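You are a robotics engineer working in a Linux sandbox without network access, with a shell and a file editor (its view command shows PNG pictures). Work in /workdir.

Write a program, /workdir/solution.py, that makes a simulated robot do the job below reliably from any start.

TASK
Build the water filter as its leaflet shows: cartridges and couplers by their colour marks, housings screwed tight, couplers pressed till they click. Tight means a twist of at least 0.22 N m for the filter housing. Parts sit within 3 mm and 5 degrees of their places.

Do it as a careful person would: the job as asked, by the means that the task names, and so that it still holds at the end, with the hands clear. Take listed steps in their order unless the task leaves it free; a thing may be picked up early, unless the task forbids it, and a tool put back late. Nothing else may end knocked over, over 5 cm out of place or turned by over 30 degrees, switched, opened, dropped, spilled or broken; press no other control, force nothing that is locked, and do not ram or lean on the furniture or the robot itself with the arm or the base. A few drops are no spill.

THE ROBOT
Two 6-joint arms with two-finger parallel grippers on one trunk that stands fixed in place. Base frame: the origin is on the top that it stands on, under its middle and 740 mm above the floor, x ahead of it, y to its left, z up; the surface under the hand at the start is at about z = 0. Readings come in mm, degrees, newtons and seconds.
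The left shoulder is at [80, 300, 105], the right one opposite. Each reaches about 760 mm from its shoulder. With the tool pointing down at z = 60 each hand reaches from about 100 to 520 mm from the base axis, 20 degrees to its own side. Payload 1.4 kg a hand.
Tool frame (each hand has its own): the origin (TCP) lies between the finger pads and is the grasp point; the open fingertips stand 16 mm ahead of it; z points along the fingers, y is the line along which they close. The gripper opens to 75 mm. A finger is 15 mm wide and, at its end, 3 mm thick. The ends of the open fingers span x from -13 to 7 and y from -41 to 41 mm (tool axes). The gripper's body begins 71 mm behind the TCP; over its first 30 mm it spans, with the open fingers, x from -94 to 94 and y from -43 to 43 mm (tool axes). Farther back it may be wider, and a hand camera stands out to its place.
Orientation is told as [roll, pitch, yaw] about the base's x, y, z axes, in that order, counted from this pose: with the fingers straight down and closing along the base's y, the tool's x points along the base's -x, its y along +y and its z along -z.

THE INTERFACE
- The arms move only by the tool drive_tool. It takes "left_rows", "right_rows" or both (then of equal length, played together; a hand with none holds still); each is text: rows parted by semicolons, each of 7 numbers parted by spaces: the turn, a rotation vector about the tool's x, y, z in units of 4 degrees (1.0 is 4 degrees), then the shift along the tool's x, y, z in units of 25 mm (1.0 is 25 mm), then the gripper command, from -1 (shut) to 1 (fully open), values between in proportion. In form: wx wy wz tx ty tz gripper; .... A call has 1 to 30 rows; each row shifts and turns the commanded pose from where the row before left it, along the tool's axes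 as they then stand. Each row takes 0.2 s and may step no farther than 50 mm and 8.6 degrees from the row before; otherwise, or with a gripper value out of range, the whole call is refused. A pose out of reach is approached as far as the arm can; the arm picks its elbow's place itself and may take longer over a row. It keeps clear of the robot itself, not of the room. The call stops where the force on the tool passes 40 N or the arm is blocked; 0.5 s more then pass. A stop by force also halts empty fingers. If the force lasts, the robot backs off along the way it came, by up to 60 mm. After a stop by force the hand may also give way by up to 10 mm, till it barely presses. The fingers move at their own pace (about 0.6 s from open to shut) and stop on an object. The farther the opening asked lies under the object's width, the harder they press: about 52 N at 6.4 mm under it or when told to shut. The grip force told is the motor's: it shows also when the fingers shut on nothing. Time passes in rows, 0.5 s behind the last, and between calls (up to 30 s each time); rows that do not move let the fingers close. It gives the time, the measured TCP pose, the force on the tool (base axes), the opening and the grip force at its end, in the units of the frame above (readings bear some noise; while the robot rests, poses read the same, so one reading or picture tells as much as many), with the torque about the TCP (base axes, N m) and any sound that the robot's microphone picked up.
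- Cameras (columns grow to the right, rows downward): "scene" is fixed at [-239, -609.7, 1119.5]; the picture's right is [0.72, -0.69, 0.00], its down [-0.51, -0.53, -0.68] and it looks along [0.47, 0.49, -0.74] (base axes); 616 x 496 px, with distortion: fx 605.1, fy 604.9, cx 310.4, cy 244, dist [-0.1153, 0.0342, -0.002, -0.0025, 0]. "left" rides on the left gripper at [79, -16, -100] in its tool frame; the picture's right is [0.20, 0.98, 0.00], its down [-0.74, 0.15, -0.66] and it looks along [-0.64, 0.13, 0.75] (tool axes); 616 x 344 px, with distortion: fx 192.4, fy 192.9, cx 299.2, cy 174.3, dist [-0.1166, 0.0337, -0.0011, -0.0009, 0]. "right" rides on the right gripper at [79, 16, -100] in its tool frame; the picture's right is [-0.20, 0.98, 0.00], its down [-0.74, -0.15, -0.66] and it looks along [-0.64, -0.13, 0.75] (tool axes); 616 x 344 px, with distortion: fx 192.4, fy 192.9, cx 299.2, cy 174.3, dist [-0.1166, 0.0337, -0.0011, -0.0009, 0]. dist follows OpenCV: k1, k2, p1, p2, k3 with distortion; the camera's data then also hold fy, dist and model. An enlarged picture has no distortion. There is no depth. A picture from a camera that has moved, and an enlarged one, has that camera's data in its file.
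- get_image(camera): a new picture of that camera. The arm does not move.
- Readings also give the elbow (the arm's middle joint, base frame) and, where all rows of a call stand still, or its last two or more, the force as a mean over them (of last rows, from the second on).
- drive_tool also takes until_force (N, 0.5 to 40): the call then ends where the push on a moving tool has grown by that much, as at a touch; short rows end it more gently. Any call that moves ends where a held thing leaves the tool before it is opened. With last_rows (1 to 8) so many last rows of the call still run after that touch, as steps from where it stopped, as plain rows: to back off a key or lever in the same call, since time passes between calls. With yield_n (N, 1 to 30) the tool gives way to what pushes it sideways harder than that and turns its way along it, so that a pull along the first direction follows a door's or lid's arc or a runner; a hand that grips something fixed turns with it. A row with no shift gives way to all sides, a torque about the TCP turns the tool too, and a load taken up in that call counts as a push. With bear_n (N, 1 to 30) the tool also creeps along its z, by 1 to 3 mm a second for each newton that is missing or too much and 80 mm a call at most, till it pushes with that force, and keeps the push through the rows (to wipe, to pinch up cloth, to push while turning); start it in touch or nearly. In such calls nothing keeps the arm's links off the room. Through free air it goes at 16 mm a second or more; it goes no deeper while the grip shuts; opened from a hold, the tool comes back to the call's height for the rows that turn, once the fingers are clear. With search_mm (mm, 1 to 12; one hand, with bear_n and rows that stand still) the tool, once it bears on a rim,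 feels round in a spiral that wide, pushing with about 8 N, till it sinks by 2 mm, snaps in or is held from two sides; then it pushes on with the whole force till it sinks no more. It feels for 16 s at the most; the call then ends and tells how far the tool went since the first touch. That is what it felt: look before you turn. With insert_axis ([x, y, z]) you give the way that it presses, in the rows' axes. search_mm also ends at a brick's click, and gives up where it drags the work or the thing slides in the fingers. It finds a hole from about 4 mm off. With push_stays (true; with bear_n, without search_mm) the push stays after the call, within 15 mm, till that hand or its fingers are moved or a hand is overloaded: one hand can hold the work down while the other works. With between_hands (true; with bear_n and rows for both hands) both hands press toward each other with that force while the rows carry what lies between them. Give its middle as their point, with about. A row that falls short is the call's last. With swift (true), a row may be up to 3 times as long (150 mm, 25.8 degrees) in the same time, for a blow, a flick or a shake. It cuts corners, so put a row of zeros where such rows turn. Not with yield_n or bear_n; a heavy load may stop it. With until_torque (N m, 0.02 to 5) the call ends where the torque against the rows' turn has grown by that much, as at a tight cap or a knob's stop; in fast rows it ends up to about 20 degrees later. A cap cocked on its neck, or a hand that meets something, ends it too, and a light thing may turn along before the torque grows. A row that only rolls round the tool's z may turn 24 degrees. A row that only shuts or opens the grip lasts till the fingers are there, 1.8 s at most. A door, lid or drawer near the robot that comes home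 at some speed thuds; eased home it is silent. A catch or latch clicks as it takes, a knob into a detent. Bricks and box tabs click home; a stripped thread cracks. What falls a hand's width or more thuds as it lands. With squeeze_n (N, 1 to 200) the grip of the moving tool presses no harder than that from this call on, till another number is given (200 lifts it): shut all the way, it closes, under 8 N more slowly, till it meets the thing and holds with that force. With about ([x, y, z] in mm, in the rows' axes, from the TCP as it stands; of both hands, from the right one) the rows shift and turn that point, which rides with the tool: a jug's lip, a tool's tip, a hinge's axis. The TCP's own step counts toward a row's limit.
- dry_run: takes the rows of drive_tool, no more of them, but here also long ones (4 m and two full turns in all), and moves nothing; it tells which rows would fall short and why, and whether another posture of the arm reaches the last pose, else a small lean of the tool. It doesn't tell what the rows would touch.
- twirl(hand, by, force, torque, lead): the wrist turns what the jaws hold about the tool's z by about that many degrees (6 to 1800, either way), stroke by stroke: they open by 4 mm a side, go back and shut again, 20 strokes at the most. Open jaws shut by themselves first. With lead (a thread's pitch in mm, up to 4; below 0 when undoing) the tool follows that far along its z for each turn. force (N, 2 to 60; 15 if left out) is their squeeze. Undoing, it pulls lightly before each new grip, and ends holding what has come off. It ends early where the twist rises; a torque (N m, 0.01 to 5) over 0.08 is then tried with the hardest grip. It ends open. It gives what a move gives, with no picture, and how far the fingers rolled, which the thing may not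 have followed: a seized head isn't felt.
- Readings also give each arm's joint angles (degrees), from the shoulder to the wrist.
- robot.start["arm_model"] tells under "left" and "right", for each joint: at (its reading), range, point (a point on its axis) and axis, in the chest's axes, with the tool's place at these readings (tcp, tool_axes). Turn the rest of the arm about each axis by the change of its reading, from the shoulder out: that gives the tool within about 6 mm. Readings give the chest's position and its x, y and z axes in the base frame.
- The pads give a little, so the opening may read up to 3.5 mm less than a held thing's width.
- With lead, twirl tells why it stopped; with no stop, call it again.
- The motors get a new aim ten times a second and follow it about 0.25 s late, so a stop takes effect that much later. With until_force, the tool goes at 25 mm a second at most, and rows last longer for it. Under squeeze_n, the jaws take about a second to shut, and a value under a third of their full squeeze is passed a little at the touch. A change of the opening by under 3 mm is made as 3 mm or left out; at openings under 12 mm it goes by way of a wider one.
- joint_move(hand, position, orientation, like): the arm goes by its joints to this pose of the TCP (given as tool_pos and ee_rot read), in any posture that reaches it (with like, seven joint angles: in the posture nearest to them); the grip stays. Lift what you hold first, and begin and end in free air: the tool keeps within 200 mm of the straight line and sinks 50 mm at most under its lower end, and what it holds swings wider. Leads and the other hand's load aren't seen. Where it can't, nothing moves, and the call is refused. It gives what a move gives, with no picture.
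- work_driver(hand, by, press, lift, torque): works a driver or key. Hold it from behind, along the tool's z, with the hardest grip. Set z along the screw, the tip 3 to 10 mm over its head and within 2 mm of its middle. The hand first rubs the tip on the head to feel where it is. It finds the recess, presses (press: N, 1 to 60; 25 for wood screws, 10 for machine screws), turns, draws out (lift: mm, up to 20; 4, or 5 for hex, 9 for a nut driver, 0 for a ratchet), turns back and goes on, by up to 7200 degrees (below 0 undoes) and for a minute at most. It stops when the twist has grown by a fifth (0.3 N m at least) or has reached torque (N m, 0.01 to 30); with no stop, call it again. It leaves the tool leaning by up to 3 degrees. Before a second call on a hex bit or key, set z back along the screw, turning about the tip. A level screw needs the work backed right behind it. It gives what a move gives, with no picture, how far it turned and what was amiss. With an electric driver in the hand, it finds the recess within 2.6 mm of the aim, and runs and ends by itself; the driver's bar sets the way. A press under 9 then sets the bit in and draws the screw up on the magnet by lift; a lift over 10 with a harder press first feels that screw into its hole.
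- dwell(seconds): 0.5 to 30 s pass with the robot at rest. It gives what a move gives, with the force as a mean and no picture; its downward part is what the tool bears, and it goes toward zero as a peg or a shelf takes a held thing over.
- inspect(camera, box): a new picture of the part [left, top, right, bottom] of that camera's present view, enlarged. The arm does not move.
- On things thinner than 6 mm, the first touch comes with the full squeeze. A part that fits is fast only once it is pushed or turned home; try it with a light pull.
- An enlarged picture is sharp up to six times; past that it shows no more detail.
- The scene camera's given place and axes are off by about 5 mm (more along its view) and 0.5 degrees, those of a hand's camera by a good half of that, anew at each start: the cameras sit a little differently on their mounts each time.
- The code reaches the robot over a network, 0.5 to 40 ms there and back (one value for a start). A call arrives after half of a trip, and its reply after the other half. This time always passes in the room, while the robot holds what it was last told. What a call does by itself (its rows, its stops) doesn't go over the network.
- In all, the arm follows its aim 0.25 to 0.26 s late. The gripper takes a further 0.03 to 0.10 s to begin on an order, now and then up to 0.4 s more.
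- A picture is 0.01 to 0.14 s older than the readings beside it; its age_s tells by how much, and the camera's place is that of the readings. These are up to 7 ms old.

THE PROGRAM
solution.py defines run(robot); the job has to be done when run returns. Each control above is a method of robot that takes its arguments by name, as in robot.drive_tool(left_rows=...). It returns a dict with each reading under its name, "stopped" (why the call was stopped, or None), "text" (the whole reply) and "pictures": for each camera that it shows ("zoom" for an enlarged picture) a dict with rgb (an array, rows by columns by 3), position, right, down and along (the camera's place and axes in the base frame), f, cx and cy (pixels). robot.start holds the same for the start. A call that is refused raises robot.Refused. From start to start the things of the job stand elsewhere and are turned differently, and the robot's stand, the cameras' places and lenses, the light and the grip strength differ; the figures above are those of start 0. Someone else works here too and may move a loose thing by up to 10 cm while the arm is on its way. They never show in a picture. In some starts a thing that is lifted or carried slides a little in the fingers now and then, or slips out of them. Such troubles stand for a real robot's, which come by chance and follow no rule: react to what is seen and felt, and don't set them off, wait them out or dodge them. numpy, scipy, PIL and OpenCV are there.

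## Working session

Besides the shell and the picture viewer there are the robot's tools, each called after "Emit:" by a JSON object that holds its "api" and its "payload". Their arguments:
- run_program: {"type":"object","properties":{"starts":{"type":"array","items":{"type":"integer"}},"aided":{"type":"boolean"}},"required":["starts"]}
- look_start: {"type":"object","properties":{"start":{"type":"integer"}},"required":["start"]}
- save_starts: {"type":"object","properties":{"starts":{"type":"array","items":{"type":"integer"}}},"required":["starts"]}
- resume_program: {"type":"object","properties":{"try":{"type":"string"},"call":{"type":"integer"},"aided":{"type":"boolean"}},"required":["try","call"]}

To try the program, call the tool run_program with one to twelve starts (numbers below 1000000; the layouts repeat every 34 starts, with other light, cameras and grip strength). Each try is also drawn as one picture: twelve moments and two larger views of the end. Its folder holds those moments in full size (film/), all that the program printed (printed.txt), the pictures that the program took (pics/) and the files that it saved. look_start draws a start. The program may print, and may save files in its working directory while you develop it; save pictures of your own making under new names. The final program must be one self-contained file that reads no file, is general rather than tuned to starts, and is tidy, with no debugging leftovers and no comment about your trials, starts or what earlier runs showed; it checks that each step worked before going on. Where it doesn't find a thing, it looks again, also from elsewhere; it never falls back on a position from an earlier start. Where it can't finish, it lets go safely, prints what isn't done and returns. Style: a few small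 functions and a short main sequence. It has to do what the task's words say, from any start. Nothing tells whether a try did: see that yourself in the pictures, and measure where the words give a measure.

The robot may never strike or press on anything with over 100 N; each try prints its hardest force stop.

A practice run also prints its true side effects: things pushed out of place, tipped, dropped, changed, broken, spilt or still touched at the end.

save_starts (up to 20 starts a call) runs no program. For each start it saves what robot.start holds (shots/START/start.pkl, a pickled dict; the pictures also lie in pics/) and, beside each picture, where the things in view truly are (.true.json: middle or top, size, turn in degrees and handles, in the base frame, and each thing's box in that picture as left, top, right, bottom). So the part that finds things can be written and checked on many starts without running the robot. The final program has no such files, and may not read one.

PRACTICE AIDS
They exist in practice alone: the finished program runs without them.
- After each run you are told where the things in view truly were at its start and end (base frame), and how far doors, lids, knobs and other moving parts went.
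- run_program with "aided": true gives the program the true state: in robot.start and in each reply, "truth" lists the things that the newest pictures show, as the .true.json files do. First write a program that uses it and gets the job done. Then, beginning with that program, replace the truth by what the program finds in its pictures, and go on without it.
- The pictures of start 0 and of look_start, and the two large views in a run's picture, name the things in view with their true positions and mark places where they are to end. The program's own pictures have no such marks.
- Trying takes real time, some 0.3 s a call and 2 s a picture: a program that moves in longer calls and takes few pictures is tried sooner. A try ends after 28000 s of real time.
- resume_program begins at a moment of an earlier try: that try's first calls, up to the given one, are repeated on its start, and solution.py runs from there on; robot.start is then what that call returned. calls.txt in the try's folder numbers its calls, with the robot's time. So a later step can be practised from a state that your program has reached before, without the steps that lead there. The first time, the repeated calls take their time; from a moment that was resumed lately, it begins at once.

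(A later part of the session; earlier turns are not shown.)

```bash
cd /workdir; cat src/1_geometry.py src/2_things.py src/3_vision.py
```

```text
"""Builds the water filter: seal rings, cartridges, housings, couplers.

Things are found by fitting the outlines of simple solids to the pictures. The
arms are calibrated against the filter base, and every grasp and insertion is
aimed from a close look of the hand's own camera. Units: mm, degrees, N.
"""
import itertools

import cv2
import numpy as np
from numpy.linalg import inv, norm
from scipy.optimize import least_squares
from scipy.spatial import ConvexHull
from scipy.spatial.distance import cdist
from scipy.spatial.transform import Rotation


class Trouble(Exception):
    """A step did not work out."""


# ---------------------------------------------------------------- geometry

def pose(axes, origin=(0, 0, 0)):
    T = np.eye(4)
    T[:3, :3], T[:3, 3] = axes, origin
    return T


def shift(x=0, y=0, z=0):
    return pose(np.eye(3), (x, y, z))


def turn(x=0, y=0, z=0):
    return pose(Rotation.from_rotvec((x, y, z), degrees=True).as_matrix())


def twist(v):
    return shift(*v[:3]) @ turn(*v[3:])


def around(point, motion):
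    return shift(*point) @ motion @ shift(*np.negative(point))


def apply(T, points):
    return np.asarray(points, float) @ T[:3, :3].T + T[:3, 3]


def unit(v):
    return v / np.maximum(norm(v, axis=-1, keepdims=True), 1e-9)


def gap(A, B):
    """Shift and rotation vector from pose A to pose B."""
    rotation = Rotation.from_matrix(B[:3, :3] @ A[:3, :3].T)
    return np.r_[B[:3, 3] - A[:3, 3], rotation.as_rotvec(degrees=True)]


def line(A, B, steps):
    """Poses from just after A to B."""
    return [around(A[:3, 3], twist(gap(A, B) * t)) @ A for t in np.arange(1, steps + 1) / steps]


def lean(A, B):
    """Angle between the z axes of two poses."""
    return np.degrees(np.arccos(np.clip(A[:3, 2] @ B[:3, 2], -1, 1)))


def aligned(T, like):
    """The pose T, turned about its z axis to be as near as can be to another."""
    return T @ turn(z=heading(inv(T) @ like))


def heading(T):
    return np.degrees(np.arctan2(T[1, 0], T[0, 0]))


def circle(count):
    angle = np.arange(count) * 2 * np.pi / count
    return np.c_[np.cos(angle), np.sin(angle), 0 * angle]


def spaced(a, b, spacing):
    count = int(np.clip(norm(b - a) / spacing, 1, 150))
    return a + np.outer((np.arange(count) + 0.5) / count, b - a)


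class Tube:
    """A cylinder along z, solid or hollow."""

    def __init__(self, z0, z1, outer, colour=None, inner=0, x=0, y=0):
        self.z0, self.z1, self.outer, self.inner, self.colour = z0, z1, outer, inner, colour
        self.at = np.array([x, y, 0.0])
        self.points = np.vstack([self.at + outer * circle(12) + (0, 0, z) for z in (z0, z1)])

    def silhouette(self, eye, spacing):
        """Rows of point, tangent and outward direction."""
        eye, rows = eye - self.at, []
        for radius, side in [(self.outer, 1), (self.inner, -1)][:1 + (self.inner > 0)]:
            out = circle(int(np.clip(2 * np.pi * radius / spacing, 10, 150)))
            for z, up in ((self.z0, -1), (self.z1, 1)):
                u = out[(side * (out @ eye - radius) > 0) != ((eye[2] - z) * up > 0)]
                rows.append(np.c_[self.at + radius * u + (0, 0, z), -u[:, 1], u[:, 0], u[:, 2], side * u + (0, 0, up)])
        for side in (-1, 1) if norm(eye[:2]) > self.outer else ():
            angle = np.arctan2(eye[1], eye[0]) + side * np.arccos(self.outer / norm(eye[:2]))
            u = np.array([np.cos(angle), np.sin(angle), 0])
            foot = self.at + self.outer * u
            points = spaced(foot + (0, 0, self.z0), foot + (0, 0, self.z1), spacing)
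            rows.append(np.c_[points, np.tile([0, 0, 1, *u], (len(points), 1))])
        return np.vstack(rows)

    def hides(self, points, eye, slack=0.3):
        p, d = points - self.at, eye - points + 1e-9
        ends = (self.z0 + slack - p[:, 2]) / d[:, 2], (self.z1 - slack - p[:, 2]) / d[:, 2]
        first, last = np.maximum(np.minimum(*ends), 0), np.minimum(np.maximum(*ends), 1)
        nearest = np.clip(-(p * d)[:, :2].sum(1) / (d * d)[:, :2].sum(1), first, last)
        a, b, c = (np.hypot(p[:, 0] + t * d[:, 0], p[:, 1] + t * d[:, 1]) for t in (nearest, first, last))
        return (first < last) & (a < self.outer - slack) & (np.maximum(b, c) > self.inner + slack)

    def distance(self, points):
        x, y, z = (points - self.at).T
        side, end = np.hypot(x, y) - self.outer, np.maximum(self.z0 - z, z - self.z1)
        return np.where((side > 0) & (end > 0), np.hypot(side, end), np.maximum(side, end))


class Hull:
    """A convex solid."""

    def __init__(self, points, colour=None):
        hull = ConvexHull(points)
        self.points, self.colour, self.facets = hull.points, colour, hull.equations
        self.planes = np.unique(hull.equations.round(5), axis=0)
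        self.edges = np.array([(i, j, *np.delete(hull.simplices[i], k))
                               for (i, k), j in np.ndenumerate(hull.neighbors) if i < j])

    def silhouette(self, eye, spacing):
        front, rows = self.facets @ np.r_[eye, 1] > 0, [np.zeros((0, 9))]
        for i, j, a, b in self.edges[front[self.edges[:, 0]] != front[self.edges[:, 1]]]:
            a, b = self.points[[a, b]]
            points = spaced(a, b, spacing)
            out = self.facets[i, :3] + self.facets[j, :3]
            rows.append(np.c_[points, np.tile([*unit(b - a), *out], (len(points), 1))])
        return np.vstack(rows)

    def hides(self, points, eye, slack=0.3):
        rate = (eye - points) @ self.planes[:, :3].T + 1e-9
        t = -(points @ self.planes[:, :3].T + self.planes[:, 3] + slack) / rate
        return np.where(rate < 0, t, 0).max(1).clip(0) < np.where(rate > 0, t, 1).min(1).clip(None, 1)

    def distance(self, points):
        return (points @ self.planes[:, :3].T + self.planes[:, 3]).max(1)


class Balls:
    """A cluster of balls, given as rows of x, y, z and radius."""

    def __init__(self, balls):
        self.centres, self.radii, self.colour = balls[:, :3], balls[:, 3], None
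        self.points = np.vstack([self.centres + side * balls[:, 3:] for side in (-1, 1)])

    def hides(self, points, eye):
        ways, offsets = unit(points - eye), self.centres - eye
        along = np.minimum(ways @ offsets.T, norm(points - eye, axis=1)[:, None])
        return ((offsets ** 2).sum(1) - 2 * along * (ways @ offsets.T) + along ** 2 < self.radii ** 2).any(1)

    def distance(self, points):
        return (cdist(points, self.centres) - self.radii).min(1)


def box(xs, ys, zs, colour=None, bevel=0):
    corners = np.array(list(itertools.product(xs, ys, zs)), float)
    inward = np.sign(corners.mean(0) - corners) * bevel
    return Hull(np.vstack([corners + inward * keep for keep in 1 - np.eye(3)]) if bevel else corners, colour)


class Thing:
    """A rigid group of solids, with its pose once it is known."""

    spread = (30, 30, 1.5, 0.5, 0.5, 6)      # how far a fit may shift and turn it

    def __init__(self, name, solids, T=None):
        self.name, self.solids, self.T = name, solids, T
        self.points = np.vstack([s.points for s in solids])
        self.middle = (self.points.min(0) + self.points.max(0)) / 2
        self.size = norm(self.points - self.middle, axis=1).max()

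    def at(self, T):
        """A copy in another pose."""
        other = object.__new__(type(self))
        other.__dict__.update(self.__dict__, T=T)
        return other

    @property
    def centre(self):
        return apply(self.T, self.middle)

    @property
    def cloud(self):
        return apply(self.T, self.points)

    @property
    def bounds(self):
        return self.cloud.min(0) - 1, self.cloud.max(0) + 1

    def distance(self, points):
        local = apply(inv(self.T), points)
        return np.min([s.distance(local) for s in self.solids], axis=0)

    def hides(self, points, eye, colour=None):
        """Which lines from the points to the eye cross a solid (of that colour)?"""
        hidden = np.zeros(len(points), bool)
        near = norm(np.cross(unit(points - eye), self.centre - eye), axis=1) < self.size * 1.05
        if near.any():
            back = inv(self.T)
            local, eye = apply(back, points[near]), apply(back, eye)
            for solid in self.solids:
                if colour in (None, solid.colour):
                    hidden[near] |= solid.hides(local, eye)
        return hidden


# -------------------------------------------------------------- the things

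BOARD_TOP = 9
BASE_TOP = 40.5
SOCKETS = {'white': -85, 'black': 0, 'orange': 85}      # along the base, by colour mark
NIPPLES = {'blue': -148, 'red': 148}
RESTS = (-85, 0, 85)


class Part(Thing):
    """A loose round part; z runs from its lower end up its axis."""

    def __init__(self, kind, colour, solids):
        super().__init__(f'{colour} {kind}', solids)
        self.kind, self.colour = kind, colour
        self.radius, self.length = self.points[:, 0].max(), self.points[:, 2].max()
        self.balls = np.array([(*s.outer * 0.8 * way[:2], z, s.outer * 0.25 + 1) for s in solids for way in circle(8)
                               for z in np.linspace(s.z0, s.z1, int((s.z1 - s.z0) / 25) + 2)[:-1]]
                              + [(0, 0, self.length - 3, 8)])
        self.seat = None

    @property
    def upright(self):
        return self.T[2, 2] > 0.9

    @property
    def spread(self):
        return (30, 30, 3, 0.5, 0.5, 1) if self.upright else (30, 30, 3, 4, 4, 15)


def make_parts():
    rings = [Part('ring', 'black', [Tube(0.2, 2.8, 28.5, 'black', 25)]) for _ in SOCKETS]
    cartridges = [Part('cartridge', c, [Tube(0, 5.5, 19, c), Tube(5.5, 89.5, 18.5, c), Tube(89.5, 95, 19, c)])
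                  for c in SOCKETS]
    housings = [Part('housing', 'white', [Tube(0, 14, 28.4, 'white', 25), Tube(14, 98, 28, 'glass', 27.9),
                                          Tube(98, 104.4, 28.6, 'white'), Tube(104.4, 109.5, 23, 'white'),
                                          Tube(109.5, 128, 18.3, 'white')]) for _ in SOCKETS]
    couplers = [Part('coupler', c, [Tube(0, 22, 12.3, c), Tube(22, 32, 11, 'grey'), Tube(35, 53, 5.1, 'brass')])
                for c in NIPPLES]
    return rings + cartridges + housings + couplers


def make_base():
    """x runs from the blue nipple to the red one; z = 0 is the top face."""
    solids = [box((-168, 168), (-48, 48), (-30, 0), 'steel', 1.7)]
    for colour, x in SOCKETS.items():
        solids += [Tube(0, 11.7, 24.3, 'white', 21, x), Tube(0, 18.5, 5.45, 'white', 0, x),
                   box((x - 22, x + 22), (-44, -34), (0, 0.2), colour)]
    for colour, x in NIPPLES.items():
        solids += [Tube(0, 3.7, 13, colour, 0, x), Tube(3.7, 22.7, 5.75, 'brass', 0, x)]
    return Thing('base', solids)


def make_board():
    """x runs along the board, y away from the robot."""
    corners = [(x * (410 - inset), y * (168 - inset), z) for x in (-1, 1) for y in (-1, 1)
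               for z, inset in ((0, 3), (BOARD_TOP, 0))]       # the foot is lost in shadow
    return Thing('board', [Hull(corners, 'wood')])


def make_fittings():
    """The mat, the ring rests and the pegs, in the board's axes."""
    solids = [box((-176, 176), (-32, 82), (BOARD_TOP, 11))]
    solids += [box((x - 32, x + 32), (-117, -93), (BOARD_TOP, 21)) for x in RESTS]
    solids += [Tube(BOARD_TOP, 24, 5.5, None, 0, x, y) for x, y in ((-255, 10), (-255, -90), (-310, 110))]
    return Thing('fittings', solids)


def make_leaflet():
    """It stands like a tent; its front edge lies along x."""
    return Thing('leaflet', [Hull([(x, y, z) for x in (-210, 210) for y, z in ((0, 0), (134, 265), (193, 0))], 'white')])


def make_stand():
    """The robot's trunk and the feet of its arms."""
    return Thing('stand', [Tube(0, 130, 62), Tube(130, 700, 60, None, 0, -35, 0)]
                 + [Tube(0, 140, 60, None, 0, 60, y) for y in (-300, 300)], np.eye(4))


# ------------------------------------------------------------------ vision

WOOD = np.array([170.0, 140.0, 96.0])
HUES = {'white': ((.345, .335, .32), .06), 'grey': ((.34, .33, .33), .05), 'wood': ((.42, .345, .235), .065),
        'orange': ((.59, .35, .06), .14), 'brass': ((.55, .385, .065), .14), 'red': ((.72, .15, .13), .22),
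        'blue': ((.10, .28, .62), .16), 'steel': ((.25, .335, .415), .08)}
SHADES = {'black': (65, 1.2, 25), 'dark': (115, 2.5, 45)}


def soft_step(x):
    return 0.5 + 0.5 * np.tanh(x)


def likeness(colour, rgb):
    """How much pixels look like a colour, from 0 to 1."""
    bright = rgb.mean(-1)
    if colour in SHADES:
        level, purity, softness = SHADES[colour]
        return soft_step((level - bright - purity * np.ptp(rgb, axis=-1)) / softness)
    hue, tolerance = HUES[colour]
    off = norm(rgb / (3 * bright[..., None] + 1) - np.float32(hue), axis=-1)
    level = np.clip((bright - 45) / 170, 0, 1) if colour == 'white' else soft_step((bright - 35) / 12)
    return soft_step((tolerance - off) / (0.4 * tolerance)) * level


def colour_gain(rgb):
    """Factors that bring the board in a picture to its usual colour."""
    pixels = rgb.reshape(-1, 3).astype(np.float32)
    r, g, b = np.log(pixels + 6).T
    wooden = (r - b > 0.35) & (r - b < 0.9) & (r - g > 0.05) & (g - b > 0.2) & (pixels[:, 0] > 70)
    return WOOD / np.median(pixels[wooden], axis=0) if wooden.mean() > 0.02 else np.ones(3)


def camera_pose(picture):
    axes = np.c_[picture['right'], picture['down'], picture['along']]
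    return pose(Rotation.from_matrix(axes).as_matrix(), picture['position'])


class View:
    """A picture without distortion, its camera's pose, and what stands in front."""

    def __init__(self, rgb, f, centre, T, screens=()):
        self.rgb, self.f, self.middle, self.T, self.screens = rgb, f, np.array(centre), T, list(screens)
        self.eye, self.maps = T[:3, 3], {}

    def project(self, points):
        local = (points - self.eye) @ self.T[:3, :3]
        return local[..., :2] / np.maximum(local[..., 2:], 1) * self.f + self.middle

    def ray(self, pixel):
        return self.T[:3, :3] @ np.r_[(pixel - self.middle) / self.f, 1]

    def shows(self, pixels, border=3):
        return ((pixels > border) & (pixels < np.array(self.rgb.shape[1::-1]) - 1 - border)).all(-1)

    def scale(self, point):
        """mm per pixel at a point."""
        return max((point - self.eye) @ self.T[:3, 2], 30) / self.f

    def within(self, T):
        """The same view, told in the axes of a pose."""
        return View(self.rgb, self.f, self.middle, inv(T) @ self.T, [s.at(inv(T) @ s.T) for s in self.screens])

    def shrunk(self, factor):
        if factor > 0.9:
            return self
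        rgb = cv2.resize(self.rgb, None, fx=factor, fy=factor, interpolation=cv2.INTER_AREA)
        return View(rgb, self.f * factor, (self.middle + 0.5) * factor - 0.5, self.T, self.screens)

    def edge_maps(self, colour):
        """For 16 outward directions, how well each pixel suits an outline of that colour."""
        if colour not in self.maps:
            like = cv2.GaussianBlur(likeness(colour, self.rgb), (0, 0), 0.7)
            dy, dx = np.gradient(like)
            size = np.hypot(dx, dy) + 1e-6
            maps = [np.maximum(-(dx * c + dy * s) / size, 0) ** 6 * size / (size + 0.05) for c, s, _ in circle(16)]
            self.maps[colour] = np.array([cv2.GaussianBlur(cv2.dilate(m.astype('f4'), np.ones((3, 3))), (0, 0), 0.8)
                                          for m in maps])
        return self.maps[colour]


def outline(view, thing, others=(), step=4):
    """The visible outline (points, pixels, outward normals, colours), and how many points are hidden."""
    eye = apply(inv(thing.T), view.eye)
    solids = [s for s in thing.solids if s.colour not in (None, 'glass')]
    rows = [s.silhouette(eye, step * norm(eye - s.points.mean(0)) / view.f) for s in solids]
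    colours = np.repeat([s.colour for s in solids], [len(r) for r in rows])
    rows, axes = np.vstack(rows), thing.T[:3, :3].T
    points, along, out = apply(thing.T, rows[:, :3]), rows[:, 3:6] @ axes, rows[:, 6:] @ axes
    out = unit(np.cross(along, points - view.eye)) * np.sign((np.cross(along, points - view.eye) * out).sum(1))[:, None]
    pixels = view.project(points)
    normals = unit(view.project(points + 0.01 * along) - pixels)[:, ::-1] * (1, -1)
    normals *= np.sign(((view.project(points + 0.01 * out) - pixels) * normals).sum(1))[:, None]
    own = ~thing.hides(points, view.eye)
    keep = own & view.shows(pixels) & ((points - view.eye) @ view.T[:3, 2] > 20)
    behind = view.eye + 4 * (points + out * max(0.8, 1.5 * view.scale(thing.centre)) - view.eye)
    for other in (thing, *others):
        if other is not thing:
            keep[keep] = ~other.hides(points[keep], view.eye)
        for colour in {s.colour for s in other.solids} & set(colours):
            same = keep & (colours == colour)
            keep[same] = ~other.hides(behind[same], view.eye, colour)
        own = own & (keep | ~view.shows(pixels)) if other is thing else own
    return points[keep], pixels[keep], normals[keep], colours[keep], own.sum() - keep.sum()


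def match_edges(view, pixels, normals, colours, reach):
    """For each outline pixel: how far off the likeliest edge lies, and its strength."""
    steps = np.arange(-reach - 3, reach + 4)
    probe = pixels[:, None] + normals[:, None] * steps[:, None]
    across = normals[:, None, ::-1] * (1, -1)
    rgb = sum(cv2.remap(view.rgb, np.float32(probe + k * across), None, cv2.INTER_LINEAR,
                        borderMode=cv2.BORDER_REPLICATE) for k in (-1, 0, 1)) / 3
    slope, like = norm(np.gradient(rgb, axis=1), axis=2), np.zeros(rgb.shape[:2])
    for colour in set(colours):
        like[colours == colour] = likeness(colour, rgb[colours == colour])
    before, here, after = slope[:, 2:-4], slope[:, 3:-3], slope[:, 4:-2]
    inside, outside = like[:, 1:-5], like[:, 5:-1]
    strength = here / (here + 4) * np.clip(3 * (inside - outside) / (inside + 0.2), 0, 1)
    strength *= here >= np.maximum(before, after)
    best = np.arange(len(pixels)), (strength * np.exp(-0.5 * (steps[3:-3] / reach) ** 2)).argmax(1)
    bend = before[best] - 2 * here[best] + after[best] - 1e-6
    return steps[3:-3][best[1]] + np.clip(0.5 * (before - after)[best] / bend, -0.5, 0.5), strength[best]


def fit(view, thing, spread, others=(), reaches=(10, 7, 5, 3, 2, 2)):
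    """Refines a thing's pose within a spread (x, y, z, three turns); gives it and a score from 0 to 1."""
    x, centre, start, prior = np.zeros(6), thing.centre, thing.T, 1 / np.square(np.array(spread, float))
    for reach in reaches:
        points, pixels, normals, colours, hidden = outline(view, thing, [*others, *view.screens])
        if len(points) < 12:
            return thing, 0
        offsets, strength = match_edges(view, pixels, normals, colours, reach)
        local = apply(inv(thing.T), points)
        for _ in range(3):
            points = apply(thing.T, local)
            now = view.project(points)
            errors = ((now - pixels) * normals).sum(1) - offsets
            depth = (points - view.eye) @ view.T[:3, 2]
            slope = np.c_[normals * view.f, -((now - view.middle) * normals).sum(1)] / depth[:, None] @ view.T[:3, :3].T
            J = np.c_[slope, np.radians(np.cross(points - thing.centre, slope))]
            weights = strength / (1 + (2 * errors / reach) ** 2) ** 2
            x -= np.linalg.solve(J.T * weights @ J + np.diag(prior), J.T @ (weights * errors) + prior * x)
            thing = thing.at(around(centre, twist(x)) @ start)
    return thing, (strength * np.exp(-0.5 * (errors / 1.2) ** 2)).sum() / (len(errors) + 0.4 * hidden + 15)


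def slide(view, thing, reach, others=()):
    """Slides a thing level, by up to reach, to where its outline suits best; gives the score and the thing."""
    _, pixels, normals, colours, hidden = outline(view, thing, others, max(2, thing.size / view.scale(thing.centre) / 14))
    if len(pixels) < 10:
        return 0, thing
    span = int(reach / view.scale(thing.centre)) + 1
    steps = np.arange(-span, span + 1)
    height, width = view.rgb.shape[:2]
    columns = np.clip(np.rint(pixels[:, :1]).astype(int) + steps, 0, width - 1)
    rows = np.clip(np.rint(pixels[:, 1:]).astype(int) + steps, 0, height - 1)
    ways = np.rint(np.arctan2(normals[:, 1], normals[:, 0]) * 8 / np.pi).astype(int) % 16
    votes = sum(view.edge_maps(c)[w].take(r, 0).take(k, 1) for c, w, r, k in zip(colours, ways, rows, columns))
    row, column = np.unravel_index(votes.argmax(), votes.shape)
    ray = view.ray(view.project(thing.centre) + steps[[column, row]])
    place = view.eye + ray * (thing.centre[2] - view.eye[2]) / min(ray[2], -0.05)
    return votes.max() / (len(pixels) + 0.4 * hidden + 8), thing.at(shift(*place - thing.centre) @ thing.T)


def best_slides(view, guesses, reach, others=(), pixel=2.0):
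    coarse = view.shrunk(np.median([view.scale(g.centre) for g in guesses]) / pixel)
    return sorted((slide(coarse, g, reach, others) for g in guesses), key=lambda found: -found[0])


def search(view, guesses, reach, others=(), tries=4, spread=None):
    """The best fit that starts from any of the guesses; gives the thing and its score."""
    pixel = np.clip(guesses[0].size / 35, 0.9, 2.5)
    starts = best_slides(view, guesses, reach, [*others, *view.screens] if len(guesses) < 10 else (), pixel)[:tries]
    fits = []
    for _, thing in starts:
        coarse, free = view.shrunk(1.5 * view.scale(thing.centre) / pixel), spread or thing.spread
        thing, _ = fit(coarse, thing, free, others, (7, 5, 4, 3))
        fits.append(fit(view, thing, free, others, (6, 4, 3, 2, 2)))
    return max(fits, key=lambda found: found[1])


def standing(part, x, y, floor):
    return part.at(shift(x, y, floor))


def lying(part, x, y, floor, angle):
    return part.at(shift(x, y, floor + part.radius) @ turn(z=angle) @ turn(y=90) @ shift(z=-part.length / 2))
```

```bash
cd /workdir; cat src/4_arm.py src/5_bench.py
```

```text
# ---------------------------------------------------------- arms and cameras

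LOW = np.array([-148, -88, 2, -88, 2, -118])
HIGH = np.array([173, 118, 175, 88, 178, 118])
FRICTION = np.array([0.45, 1.25, 1.1, 1.1, 1.0, 0.9])     # how far a moving joint trails its aim
DOWN = np.diag([-1.0, 1, -1, 1])
OPEN = 75
UPPER_ARM = 6                                             # how many balls fill it
FINGER = np.array([(4, 1, 14, 2), (-3, 1, 14, 2), (4, 2, 6, 3), (-10, 2, 6, 3), (3, 3, -4, 4), (-8, 3, -4, 4),
                   (-19, 2, -5, 4), (1, 4, -16, 7), (-12, 4, -16, 7), (-26, 3, -16, 6), (-2, 7, -32, 10),
                   (-20, 6, -32, 9), (-37, 4, -32, 7), (-5, 12, -52, 15), (-30, 10, -52, 14), (-55, 7, -52, 12),
                   (-80, 6, -62, 12)], float)                # balls: x, y, z, radius


def hinge(axis, angle):
    """Poses turned about a coordinate axis."""
    T, i, j = np.tile(np.eye(4), np.shape(angle) + (1, 1)), (axis + 1) % 3, (axis + 2) % 3
    T[..., i, i] = T[..., j, j] = np.cos(np.radians(angle))
    T[..., j, i] = np.sin(np.radians(angle))
    T[..., i, j] = -T[..., j, i]
    return T


def links(side, q):
    """Poses of the six links and the tool."""
    q = np.moveaxis(q, -1, 0)
    return list(itertools.accumulate([
        shift(60, 300 * side, 105) @ hinge(2, -side * q[0]), shift(20) @ hinge(1, q[1]), shift(z=264) @ hinge(1, q[2]),
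        shift(-60, 0, 245) @ hinge(1, q[3]), shift(z=74) @ hinge(0, side * (90 - q[4])), hinge(2, -side * q[5]),
        shift(44, 0, 166)], np.matmul))


def joints(side, T):
    """Joint angles for tool poses; NaN where there are none."""
    x, y, z, _ = np.moveaxis(T @ (-44, 0, -166, 1) - (60, 300 * side, 105, 0), -1, 0)
    swing = np.arctan2(y, x)
    R = hinge(2, -np.degrees(swing)) @ T
    pitch = np.arctan2(R[..., 0, 2], R[..., 2, 2])
    out, up, forearm = np.hypot(x, y) - 20 - 74 * np.sin(pitch), z - 74 * np.cos(pitch), np.hypot(60, 245)
    cosine = (out ** 2 + up ** 2 - 264 ** 2 - forearm ** 2) / (2 * 264 * forearm)
    bend = np.arccos(np.where(abs(cosine) < 1, cosine, np.nan))
    shoulder = np.arctan2(out, up) - np.arctan2(forearm * np.sin(bend), 264 + forearm * np.cos(bend))
    elbow = bend + np.arctan2(60, 245)
    return np.degrees(np.stack([-side * swing, shoulder, elbow, (pitch - shoulder - elbow + np.pi) % (2 * np.pi) - np.pi,
                                np.pi / 2 + side * np.arcsin(R[..., 1, 2].clip(-1, 1)),
                                -side * np.arctan2(R[..., 1, 0], R[..., 1, 1])], -1))


def leeway(q):
    """Degrees left to the nearest joint limit or a stretched elbow; negative out of reach."""
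    return np.nan_to_num(np.minimum(np.minimum(q - LOW, HIGH - q).min(-1), (q[..., 2] - 24) / 2), nan=-1)


def moved(T, balls):
    """Balls (x, y, z, radius) carried by one pose or by many."""
    centres = balls[:, :3] @ np.swapaxes(T[..., :3, :3], -1, -2) + T[..., None, :3, 3]
    return np.concatenate([centres, np.broadcast_to(balls[:, 3:], centres[..., :1].shape)], -1)


def finger_balls(opening):
    return np.vstack([(FINGER + (0, opening / 2, 0, 0)) * (1, side, 1, 1) for side in (-1, 1)])


def make_fingers(opening):
    sections = ((16, -5.7, 2.3), (-10, -25.5, 6.4), (-45, -49, 20.6), (-58, -94, 27))       # z, x, thickness
    return Thing('fingers', [
        Hull([(x, side * (opening / 2 + y), z) for z, back, thick in sections[i:i + 2]
              for x, y in ((7, 0.2), (back, 0.2), (7, thick), (-5.7, thick))], 'dark' if i < 2 else None)
        for side in (-1, 1) for i in range(3)], np.eye(4))


class Camera:
    """Takes enlarged pictures; fix turns the camera's reported place into its true one."""

    def __init__(self, robot, name):
        self.robot, self.name, self.lens = robot, name, robot.start['pictures'][name]
        self.size = np.array(self.lens['rgb'].shape[1::-1])
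        self.T, self.fix, self.gain = camera_pose(self.lens), np.eye(4), colour_gain(self.lens['rgb'])

    def pixels(self, points, T=None):
        local = moved(inv(self.fix @ self.T if T is None else T), np.c_[points, np.zeros(len(points))])
        flat = local[..., :2] / np.maximum(local[..., 2:3], 1)
        square = np.minimum((flat ** 2).sum(-1, keepdims=True), 4)
        k1, k2 = self.lens['dist'][:2]
        return flat * (1 + k1 * square + k2 * square ** 2) * self.lens['f'] + (self.lens['cx'], self.lens['cy'])

    def covers(self, points, T=None):
        pixels = self.pixels(points, T)
        return ((pixels > 4) & (pixels < self.size - 4)).all(-1)

    def look(self, points, margin, screens=()):
        """A view of the points and of a margin around them."""
        pixels = self.pixels((points[:, None] + margin * np.vstack([np.eye(3), -np.eye(3)])).reshape(-1, 3))
        low, high = np.clip([pixels.min(0), pixels.max(0)], 0, self.size)
        half = np.maximum(high - low, self.size / 6) / 2
        middle = np.clip((low + high) / 2, half, self.size - half)
        box = np.rint([*middle - half, *middle + half]).astype(int).tolist()
        picture = self.robot.inspect(camera=self.name, box=box)['pictures']['zoom']
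        return View(np.float32(picture['rgb'] * self.gain), picture['f'], (picture['cx'], picture['cy']),
                    self.fix @ camera_pose(picture), screens)


class Arm:
    """One arm. Joint angles are as read; poses are true ones, as far as it is calibrated."""

    def __init__(self, robot, name, side):
        self.robot, self.name, self.side, self.camera = robot, name, side, Camera(robot, name)
        self.errors = np.zeros((4, 6))              # of the mount, the joints, their backlash, the flange
        self.lens = np.eye(4)                       # error of the camera's place on the hand
        self.lag = np.array([-FRICTION, FRICTION])  # when moving down, and up
        self.aim, self.width = joints(side, self.read(robot.start)), OPEN
        self.held, self.hold = None, None           # a part, and its pose in the tool's axes
        self.mount = inv(self.read(robot.start)) @ self.camera.T
        self.palm = np.array([(x, y, -84, 17) for x in (-80, -55, -30, -5) for y in (-30, 0, 30)]
                             + [(-44, 0, z, 36) for z in (-112, -138)] + [(-44, 0, -166, 44)]
                             + [(x, -side * x / 5.3, -122, 15) for x in (5, 30, 55)] + [(85, -16 * side, -112, 23)], float)
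        self.note(robot.start)

    def read(self, reply):
        axes = Rotation.from_euler('xyz', reply[f'{self.name}_ee_rot'], degrees=True).as_matrix()
        return pose(axes, reply[f'{self.name}_tool_pos']) @ DOWN

    def note(self, reply):
        reading = self.read(reply)
        rounded, exact = np.delete(reply[f'{self.name}_joint angles'], 2), joints(self.side, reading)
        self.q = exact if norm(exact - rounded) < 1 else rounded
        self.reply, self.opening = reply, reply[f'{self.name}_opening']
        self.play = np.clip(2 * (self.aim - self.q) / FRICTION, -1, 1)
        self.T = self.pose(self.q, self.play)
        self.camera.T, self.camera.fix = reading @ self.mount, self.T @ self.lens @ inv(reading)

    def pose(self, q, play=0, errors=None):
        mount, offsets, backlash, flange = self.errors if errors is None else errors
        foot = around((60, 300 * self.side, 105), twist(mount))
        return foot @ links(self.side, q + offsets + backlash * play)[-1] @ twist(flange)

    def solve(self, T, play=0):
        mount, offsets, backlash, flange = self.errors
        foot = around((60, 300 * self.side, 105), twist(mount))
        return joints(self.side, inv(foot) @ T @ inv(twist(flange))) - offsets - backlash * play

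    def adjust(self, samples, seen):
        """Fits the errors to views (joints, play, pose from the hand) of a known pose; gives the misfit."""
        usual = np.array([(12, 12, 6, 1.5, 1.5, 2), [3] * 6, [0.3] * 6, (5, 5, 5, 2, 2, 2)])

        def misfit(x):
            gaps = [gap(self.pose(q, play, x.reshape(4, 6) * usual) @ self.lens @ T, seen) for q, play, T in samples]
            return np.r_[np.ravel(gaps * np.array([1, 1, 1, 4, 4, 4])), x]

        result = least_squares(misfit, (self.errors / usual).ravel(), loss='soft_l1', f_scale=2)
        self.errors = result.x.reshape(4, 6) * usual
        self.note(self.reply)
        return np.median(norm(result.fun[:-24].reshape(-1, 6)[:, :3], axis=1))

    def finger_offset(self):
        """Where the hand's camera sees the fingers, from where they should be."""
        fingers = make_fingers(self.opening)
        view = self.camera.look(apply(self.T, fingers.points[fingers.points[:, 2] > -20]), 14).within(self.T)
        view.screens = []
        return fit(view, fingers, (3, 3, 3, 0.1, 0.1, 0.1), (), (28, 20, 14, 10, 7, 5, 3, 3))[0].T[:3, 3]

    def balls(self, q, opening, loaded=False):
        """Balls that fill the arm and its hand, and with loaded what that holds."""
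        _, upper, fore, wrist, *_ = links(self.side, q + self.errors[1])
        load = [moved(self.hold, self.held.balls)] if loaded and self.held else []
        return np.concatenate([
            moved(self.pose(q), np.vstack([finger_balls(opening), self.palm, *load])),
            moved(wrist, np.array([(0, 0, 0, 46), (0, 0, 37, 42)])),
            moved(fore, np.array([(-15, 0, 0, 55)] + [(-60, 0, z, 40) for z in range(20, 221, 40)])),
            moved(upper, np.array([(0, 0, z, 48) for z in range(0, 241, 48)]))], -2)

    @property
    def parked(self):
        return self.q[1:3].sum() < 10

    @property
    def body(self):
        return Thing(f'{self.name} arm', [Balls(self.balls(self.q, self.opening))], np.eye(4))

    def look(self, points, margin):
        self.note(self.robot.dwell(seconds=0.5))
        return self.camera.look(points, margin, [make_fingers(self.opening).at(self.T)])

    def rows(self, aims):
        """The rows that lead through these joint aims, and the aim after each."""
        path = [self.aim]
        for aim in aims:
            step = gap(*links(self.side, np.array([path[-1], aim]))[-1])
            path += list(np.linspace(path[-1], aim, int(max(norm(step[:3]) / 44, norm(step[3:]) / 7.6)) + 2)[1:])
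        poses = links(self.side, np.array(path))[-1]
        steps = [gap(np.eye(4), step) for step in inv(poses[:-1]) @ poses[1:]]
        grip = 2 * self.width / OPEN - 1
        return [' '.join(f'{v:.4f}' for v in (*s[3:] / 4, *s[:3] / 25, grip)) for s in steps], path[1:]

    def send(self, aims, give=5, **options):
        """Plays the aims; gives why it was stopped, if it was. A joint may give way by so many degrees."""
        rows, path = self.rows(aims)
        for i in range(0, len(rows), 30):
            reply = self.robot.drive_tool(**{f'{self.name}_rows': ';'.join(rows[i:i + 30])}, **options)
            self.aim = path[i:i + 30][-1]
            self.note(reply)
            if reply['stopped']:
                self.aim = self.q
                return reply['stopped']
            if abs(self.aim - self.q).max() > give:
                self.jump(self.q)
                return 'it fell short'

    def jump(self, q):
        """Goes by the joints; this also makes the robot's aim known again."""
        T = links(self.side, q)[-1] @ DOWN
        angles = Rotation.from_matrix(T[:3, :3]).as_euler('xyz', degrees=True)
        self.aim = q
        self.note(self.robot.joint_move(hand=self.name, position=T[:3, 3].tolist(), orientation=angles.tolist(),
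                                        like=np.insert(q, 2, 0).tolist()))

    def fold(self, q):
        """Swings over the shoulder, which rows cannot do."""
        for step in np.linspace(self.q, q, 4)[1:]:
            self.jump(step)

    def rise(self):
        """Lifts the hand from where it starts to above the things."""
        goal = around(self.T[:3, 3], turn(y=-22)) @ self.T
        self.send(self.solve(np.array(line(self.T, shift(z=120) @ goal, 8))))
        self.jump(self.aim)

    def follow(self, path, **options):
        """Runs along joint angles, each joint led by as much as friction holds it back."""
        reached, lead, aims = self.q, self.aim - self.q, []
        for q in path:
            moving = abs(q - reached) > 0.05
            lead = np.where(moving, np.where(q > reached, self.lag[1], self.lag[0]), lead)
            reached = np.where(moving, q, reached)
            aims.append(reached + lead)
        return self.send(aims, **options)

    def sweep(self, path):
        """A quick move through free air."""
        poses = self.pose(path)
        steps = np.array([gap(a, b) for a, b in zip(poses, poses[1:])])
        clock = np.r_[0, np.cumsum(np.maximum(norm(steps[:, :3], axis=1) / 32, norm(steps[:, 3:], axis=1) / 6))]
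        times = clock[-1] * np.sin(np.linspace(0, np.pi / 2, int(clock[-1] * 1.3) + 4)[1:]) ** 1.5
        self.check(self.follow(np.array([np.interp(times, clock, angles) for angles in path.T]).T))

    def glide(self, T, step=12, **options):
        """A straight move that slows down at its end; gives why it was stopped."""
        way = gap(self.T, T)
        count = int(max(norm(way[:3]), 4 * norm(way[3:])) / step * 1.4) + 3
        poses = [around(self.T[:3, 3], twist(way * t)) @ self.T for t in np.sin(np.linspace(0, np.pi / 2, count + 1)[1:])]
        path = self.solve(np.array(poses), np.sign(self.solve(T) - self.q))
        if leeway(path).min() < 0:
            raise Trouble(f'out of reach of the {self.name} arm')
        return self.follow(path, **options)

    def settle(self, T, within=0.7):
        """Glides to a pose until it is there, and learns the joints' friction on the way."""
        for _ in range(4):
            start = self.q
            self.check(self.glide(T))
            lead = self.aim - self.q
            for joint in np.flatnonzero((self.q - start) * np.sign(lead) > -0.02):
                side = int(lead[joint] > 0)
                if abs(self.q - start)[joint] > 0.1 or abs(lead[joint]) > abs(self.lag[side, joint]):
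                    self.lag[side, joint] = np.clip(lead[joint] / FRICTION[joint], -2, 2) * FRICTION[joint]
            if norm(gap(self.T, T) * (1, 1, 0.5, 1, 1, 0.5)) < within:
                break

    def check(self, stopped):
        if stopped:
            raise Trouble(f'the {self.name} arm was stopped: {stopped}')

    def grip(self, width, squeeze=200):
        self.width = width
        self.send([self.aim] * 3, squeeze_n=squeeze)


# --------------------------------------------------------------- the bench

SURE, LIKELY = 0.46, 0.3                        # scores of a fit: for a new find, for what is expected
READY = np.array([0, -10, 60, 70, 90, 0.0])
PARKS = np.array([(swing, -50, *bend, 90, 0) for swing in (-30, 10, 50) for bend in ((30, 60), (35, 5), (50, 0))], float)
GROUND = np.mgrid[70:660:10, -600:700:10, 20:21].reshape(3, -1).T.astype(float)


class Bench:
    """What is known of the things on the table, and how the arms get about among them."""

    def __init__(self, robot):
        self.robot, self.scene, self.random = robot, Camera(robot, 'scene'), np.random.default_rng(0)
        self.arms = [Arm(robot, 'left', 1), Arm(robot, 'right', -1)]
        self.base, self.board, self.fittings = make_base(), make_board(), make_fittings()
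        self.leaflet, self.stand, self.parts = make_leaflet(), make_stand(), make_parts()

    def things(self, *but):
        """All that has a known place on the table."""
        held = [arm.held for arm in self.arms]
        return [t for t in (self.base, self.board, self.fittings, self.leaflet, self.stand, *self.parts)
                if t.T is not None and t not in but and t not in held]

    def floor(self, point):
        return BOARD_TOP if self.board.distance(np.array([[*point[:2], 4]]))[0] < 0 else 0

    def clearance(self, arm, balls, *but, limit=40):
        """The least gap, up to a limit, between each set of balls and its surroundings."""
        centres, radii = balls[..., :3].reshape(-1, 3), balls[..., 3].ravel()
        gaps = np.minimum(centres[:, 2] - radii, limit)
        near = np.tile(np.arange(balls.shape[-2]) < balls.shape[-2] - UPPER_ARM, len(radii) // balls.shape[-2])
        for thing in [*self.things(*but), *(other.body for other in self.arms if arm not in (other, None))]:
            low, high = thing.bounds
            outside = np.maximum(low - centres, centres - high).max(1)
            close = np.flatnonzero((outside - radii < gaps) & (near | (thing is not self.stand)))
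            gaps[close] = np.minimum(gaps[close], thing.distance(centres[close]) - radii[close])
        return gaps.reshape(balls.shape[:-1]).min(-1)

    def travel(self, arm, goal):
        """Takes an arm to joint angles on a way that keeps clear of everything."""
        if arm.parked:
            arm.fold(np.r_[arm.q[0], READY[1:]])
        ends = self.clearance(arm, arm.balls(np.array([arm.q, goal]), arm.width, True))
        t = np.linspace(0, 1, 28)
        wanted = np.minimum(28, np.minimum(ends[0] + 150 * t, ends[1] + 150 * (1 - t)))
        curve = np.array([(1 - t) ** 3, 3 * t * (1 - t) ** 2, 3 * t * t * (1 - t), t ** 3]).T
        knots, best = np.linspace(arm.q, goal, 4)[None], (np.inf, None)
        for scatter in (0, 12, 20, 20, 10, 30, 10, 5):
            if scatter:
                knots = np.repeat(best[1][None], 40, 0)
                knots[:, 1:3] += scatter * (self.random.normal(size=(40, 2, 6)) - (0, 0.3, 0.2, 0, 0, 0))
            paths = curve @ knots
            lack = np.maximum(wanted - self.clearance(arm, arm.balls(paths, arm.width, True)), 0).max(1)
            lack += 1000 * (leeway(paths).min(1) < min(3, leeway(arm.q), leeway(goal)) - 0.01)
            costs = lack + 0.02 * norm(np.diff(paths, axis=1), axis=2).sum(1)
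            if costs.min() < best[0]:
                best = costs.min(), knots[costs.argmin()], lack[costs.argmin()]
            if best[2] < 3:
                break
        if best[2] > 16:
            raise Trouble(f'no free way for the {arm.name} arm')
        arm.sweep(curve @ best[1])

    def park(self, arm):
        """Folds an arm up and back, where it hides the least from the scene camera."""
        watch = np.mgrid[150:600:30, -450:560:30, 30:31].reshape(3, -1).T
        if not arm.parked:
            goal = min(PARKS, key=lambda q: Balls(arm.balls(q, OPEN)).hides(watch, self.scene.T[:3, 3]).sum())
            self.travel(arm, np.r_[goal[0], READY[1:]])
            arm.fold(goal)

    def look(self, points, margin, arm=None):
        """A view from a hand's camera, or from the scene camera."""
        if arm:
            return arm.look(points, margin)
        return self.scene.look(points, margin, [other.body for other in self.arms])

    def find_board(self):
        """Finds the board, and levels the scene camera by it."""
        guess = self.board.at(shift(355, 40) @ turn(z=-90))
        view = self.look(guess.cloud, 70)
        board, score = search(view, [guess.at(guess.T @ turn(z=a)) for a in (-3, 0, 3)], 170, spread=(30, 30, 8, 0.005, 0.005, 3))
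        if score < 0.2:
            raise Trouble('the board is not in sight')
        self.scene.gain = self.scene.gain * colour_gain(view.rgb)
        self.board.T = self.fittings.T = shift(*board.T[:2, 3]) @ turn(z=heading(board.T))
        self.scene.fix = self.board.T @ inv(board.T) @ self.scene.fix
        guess = self.leaflet.at(self.board.T @ shift(10, 185))
        self.leaflet.T = search(self.look(guess.cloud, 50), [guess], 60, spread=(30, 30, 0.5, 0.1, 0.1, 2))[0].T

    def find_base(self):
        middle = self.board.T @ shift(0, 35, BASE_TOP)
        guesses = [self.base.at(middle @ turn(z=a + end)) for a in range(-32, 33, 4) for end in (0, 180)]
        base, _ = search(self.look(guesses[16].cloud, 120), guesses, 150, self.things(self.base))
        base, score = search(self.look(base.cloud, 15), [base], 15, self.things(self.base))
        if score < LIKELY:
            raise Trouble('the filter base is not in sight')
        level = shift(*base.T[:2, 3], BASE_TOP) @ turn(z=heading(base.T))
        self.move_base(level if lean(level, base.T) < 1 else base.T)

    def move_base(self, T):
        self.base.T = T
        for part in self.parts:
            if part.seat is not None:
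                part.T = T @ part.seat

    def guesses(self, part, point):
        """The ways in which a part can rest around a point."""
        x, y, floor = point[0], point[1], self.floor(point)
        if part.kind == 'ring':
            return [standing(part, x, y, z) for z in (floor, 21)]
        turns = range(0, 180 if part.kind == 'cartridge' else 360, 15)
        return [standing(part, x, y, floor)] + [lying(part, x, y, floor, angle) for angle in turns]

    def hints(self, view, part):
        """Places where a view has the part's colour without a known reason."""
        blur = 6 / view.scale(self.board.centre)
        like, pixels = cv2.GaussianBlur(likeness(part.colour, view.rgb), (0, 0), blur), view.project(GROUND)
        values = cv2.remap(like, np.float32(pixels)[None], None, cv2.INTER_LINEAR)[0] * view.shows(pixels)
        for thing in [*self.things(part, self.board), *view.screens]:
            some = np.flatnonzero(values > 0.08)
            values[some] *= ~thing.hides(GROUND[some] + (GROUND[some] - view.eye) / 50, view.eye)
        for _ in range(8):
            if values.max() > 0.08:
                yield (point := GROUND[values.argmax()])
                values[norm(GROUND - point, axis=1) < 55] = 0

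    def overlaps(self, thing, part):
        return any(other.distance(thing.centre[None])[0] < 0.5 * part.radius and other.kind != 'ring'
                   or norm(other.centre - thing.centre) < 20 for other in self.parts
                   if other is not part and other.T is not None and other.colour == part.colour)

    def confirm(self, part, guess, arm=None, reach=15, least=SURE):
        """Looks closely for a part near a guess; notes its pose if it is there."""
        view, others = self.look(guess.cloud, reach + 5, arm), self.things(part)
        found, score = search(view, [guess], reach, others)
        if score < SURE + 0.1 and part.kind != 'ring':
            found, score = max((found, score), search(view, self.guesses(part, found.centre), reach + 15, others),
                               key=lambda fitted: fitted[1])
        if score > least and not self.overlaps(found, part):
            part.T = aligned(found.T, guess.T)
            return True

    def seek(self, view, part, arm=None):
        """Looks for a part all over a view."""
        others = self.things(part)
        fits = [search(view, self.guesses(part, point), part.length / 2 + 30, others, 3) for point in self.hints(view, part)]
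        fits = sorted((f for f in fits if f[1] > SURE / 2 and not self.overlaps(f[0], part)), key=lambda f: -f[1])
        return any(self.confirm(part, found, arm) for found, _ in fits[:2])

    def missing(self):
        return [part for part in self.parts if part.T is None]

    def survey(self):
        """Finds the parts whose places are not known, with the scene camera."""
        for y in (-330, 330, 0):
            if self.missing():
                view = self.look(np.array([(x, self.board.centre[1] + y, 40) for x in (330, 400)]), 250)
                for part in self.missing():
                    self.seek(view, part)

    def calibrate(self, arm):
        """Learns an arm's errors from its views of the base, and where its fingers are."""
        q = self.random.uniform((-10, -25, 45, -20, 45, -100), (75, 45, 130, 84, 135, 100), (6000, 6))
        eyes = arm.pose(q) @ arm.mount
        good = arm.camera.covers(self.base.cloud[::9], eyes).all(-1) & (leeway(q) > 8)
        good &= norm(eyes[:, :3, 3] - self.base.centre, axis=1) < 430
        good &= moved(inv(eyes), np.r_[self.base.centre, 0][None])[:, 0, 1] < -40       # clear of the fingers
        q = q[good][:600]
        q = q[(arm.balls(q, OPEN)[:, :-UPPER_ARM] @ (0, 0, 1, -1)).min(1) > 175]
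        q = q[self.clearance(arm, arm.balls(q, OPEN), limit=50) >= 50]
        chosen, samples, fingers = [q[norm(q[:, 4:] - (90, 0), axis=1).argmin()]], [], []
        for _ in range(13):
            self.travel(arm, chosen[-1])
            view = arm.look(self.base.cloud, 15 if len(samples) > 2 else 50)
            guesses = [self.base.at(self.base.T @ turn(z=a)) for a in ((0,) if len(samples) > 2 else (-5, 0, 5))]
            base, score = search(view, guesses, 25 if len(samples) > 2 else 80, self.things(self.base, self.board, self.fittings),
                                 spread=(30, 30, 20, 4, 4, 6))
            if score > LIKELY:
                samples.append((arm.q, arm.play, inv(arm.T @ arm.lens) @ base.T))
                arm.adjust(samples, self.base.T)
            if len(fingers) < 3:
                fingers.append(arm.finger_offset())
            if len(samples) == 9:
                break
            chosen.append(q[cdist(q, chosen).min(1).argmax()])
        arm.lens = shift(*-np.median(fingers, axis=0))
        if len(samples) < 6 or arm.adjust(samples, self.base.T) > 3:
            raise Trouble(f'the {arm.name} arm could not be calibrated')
```

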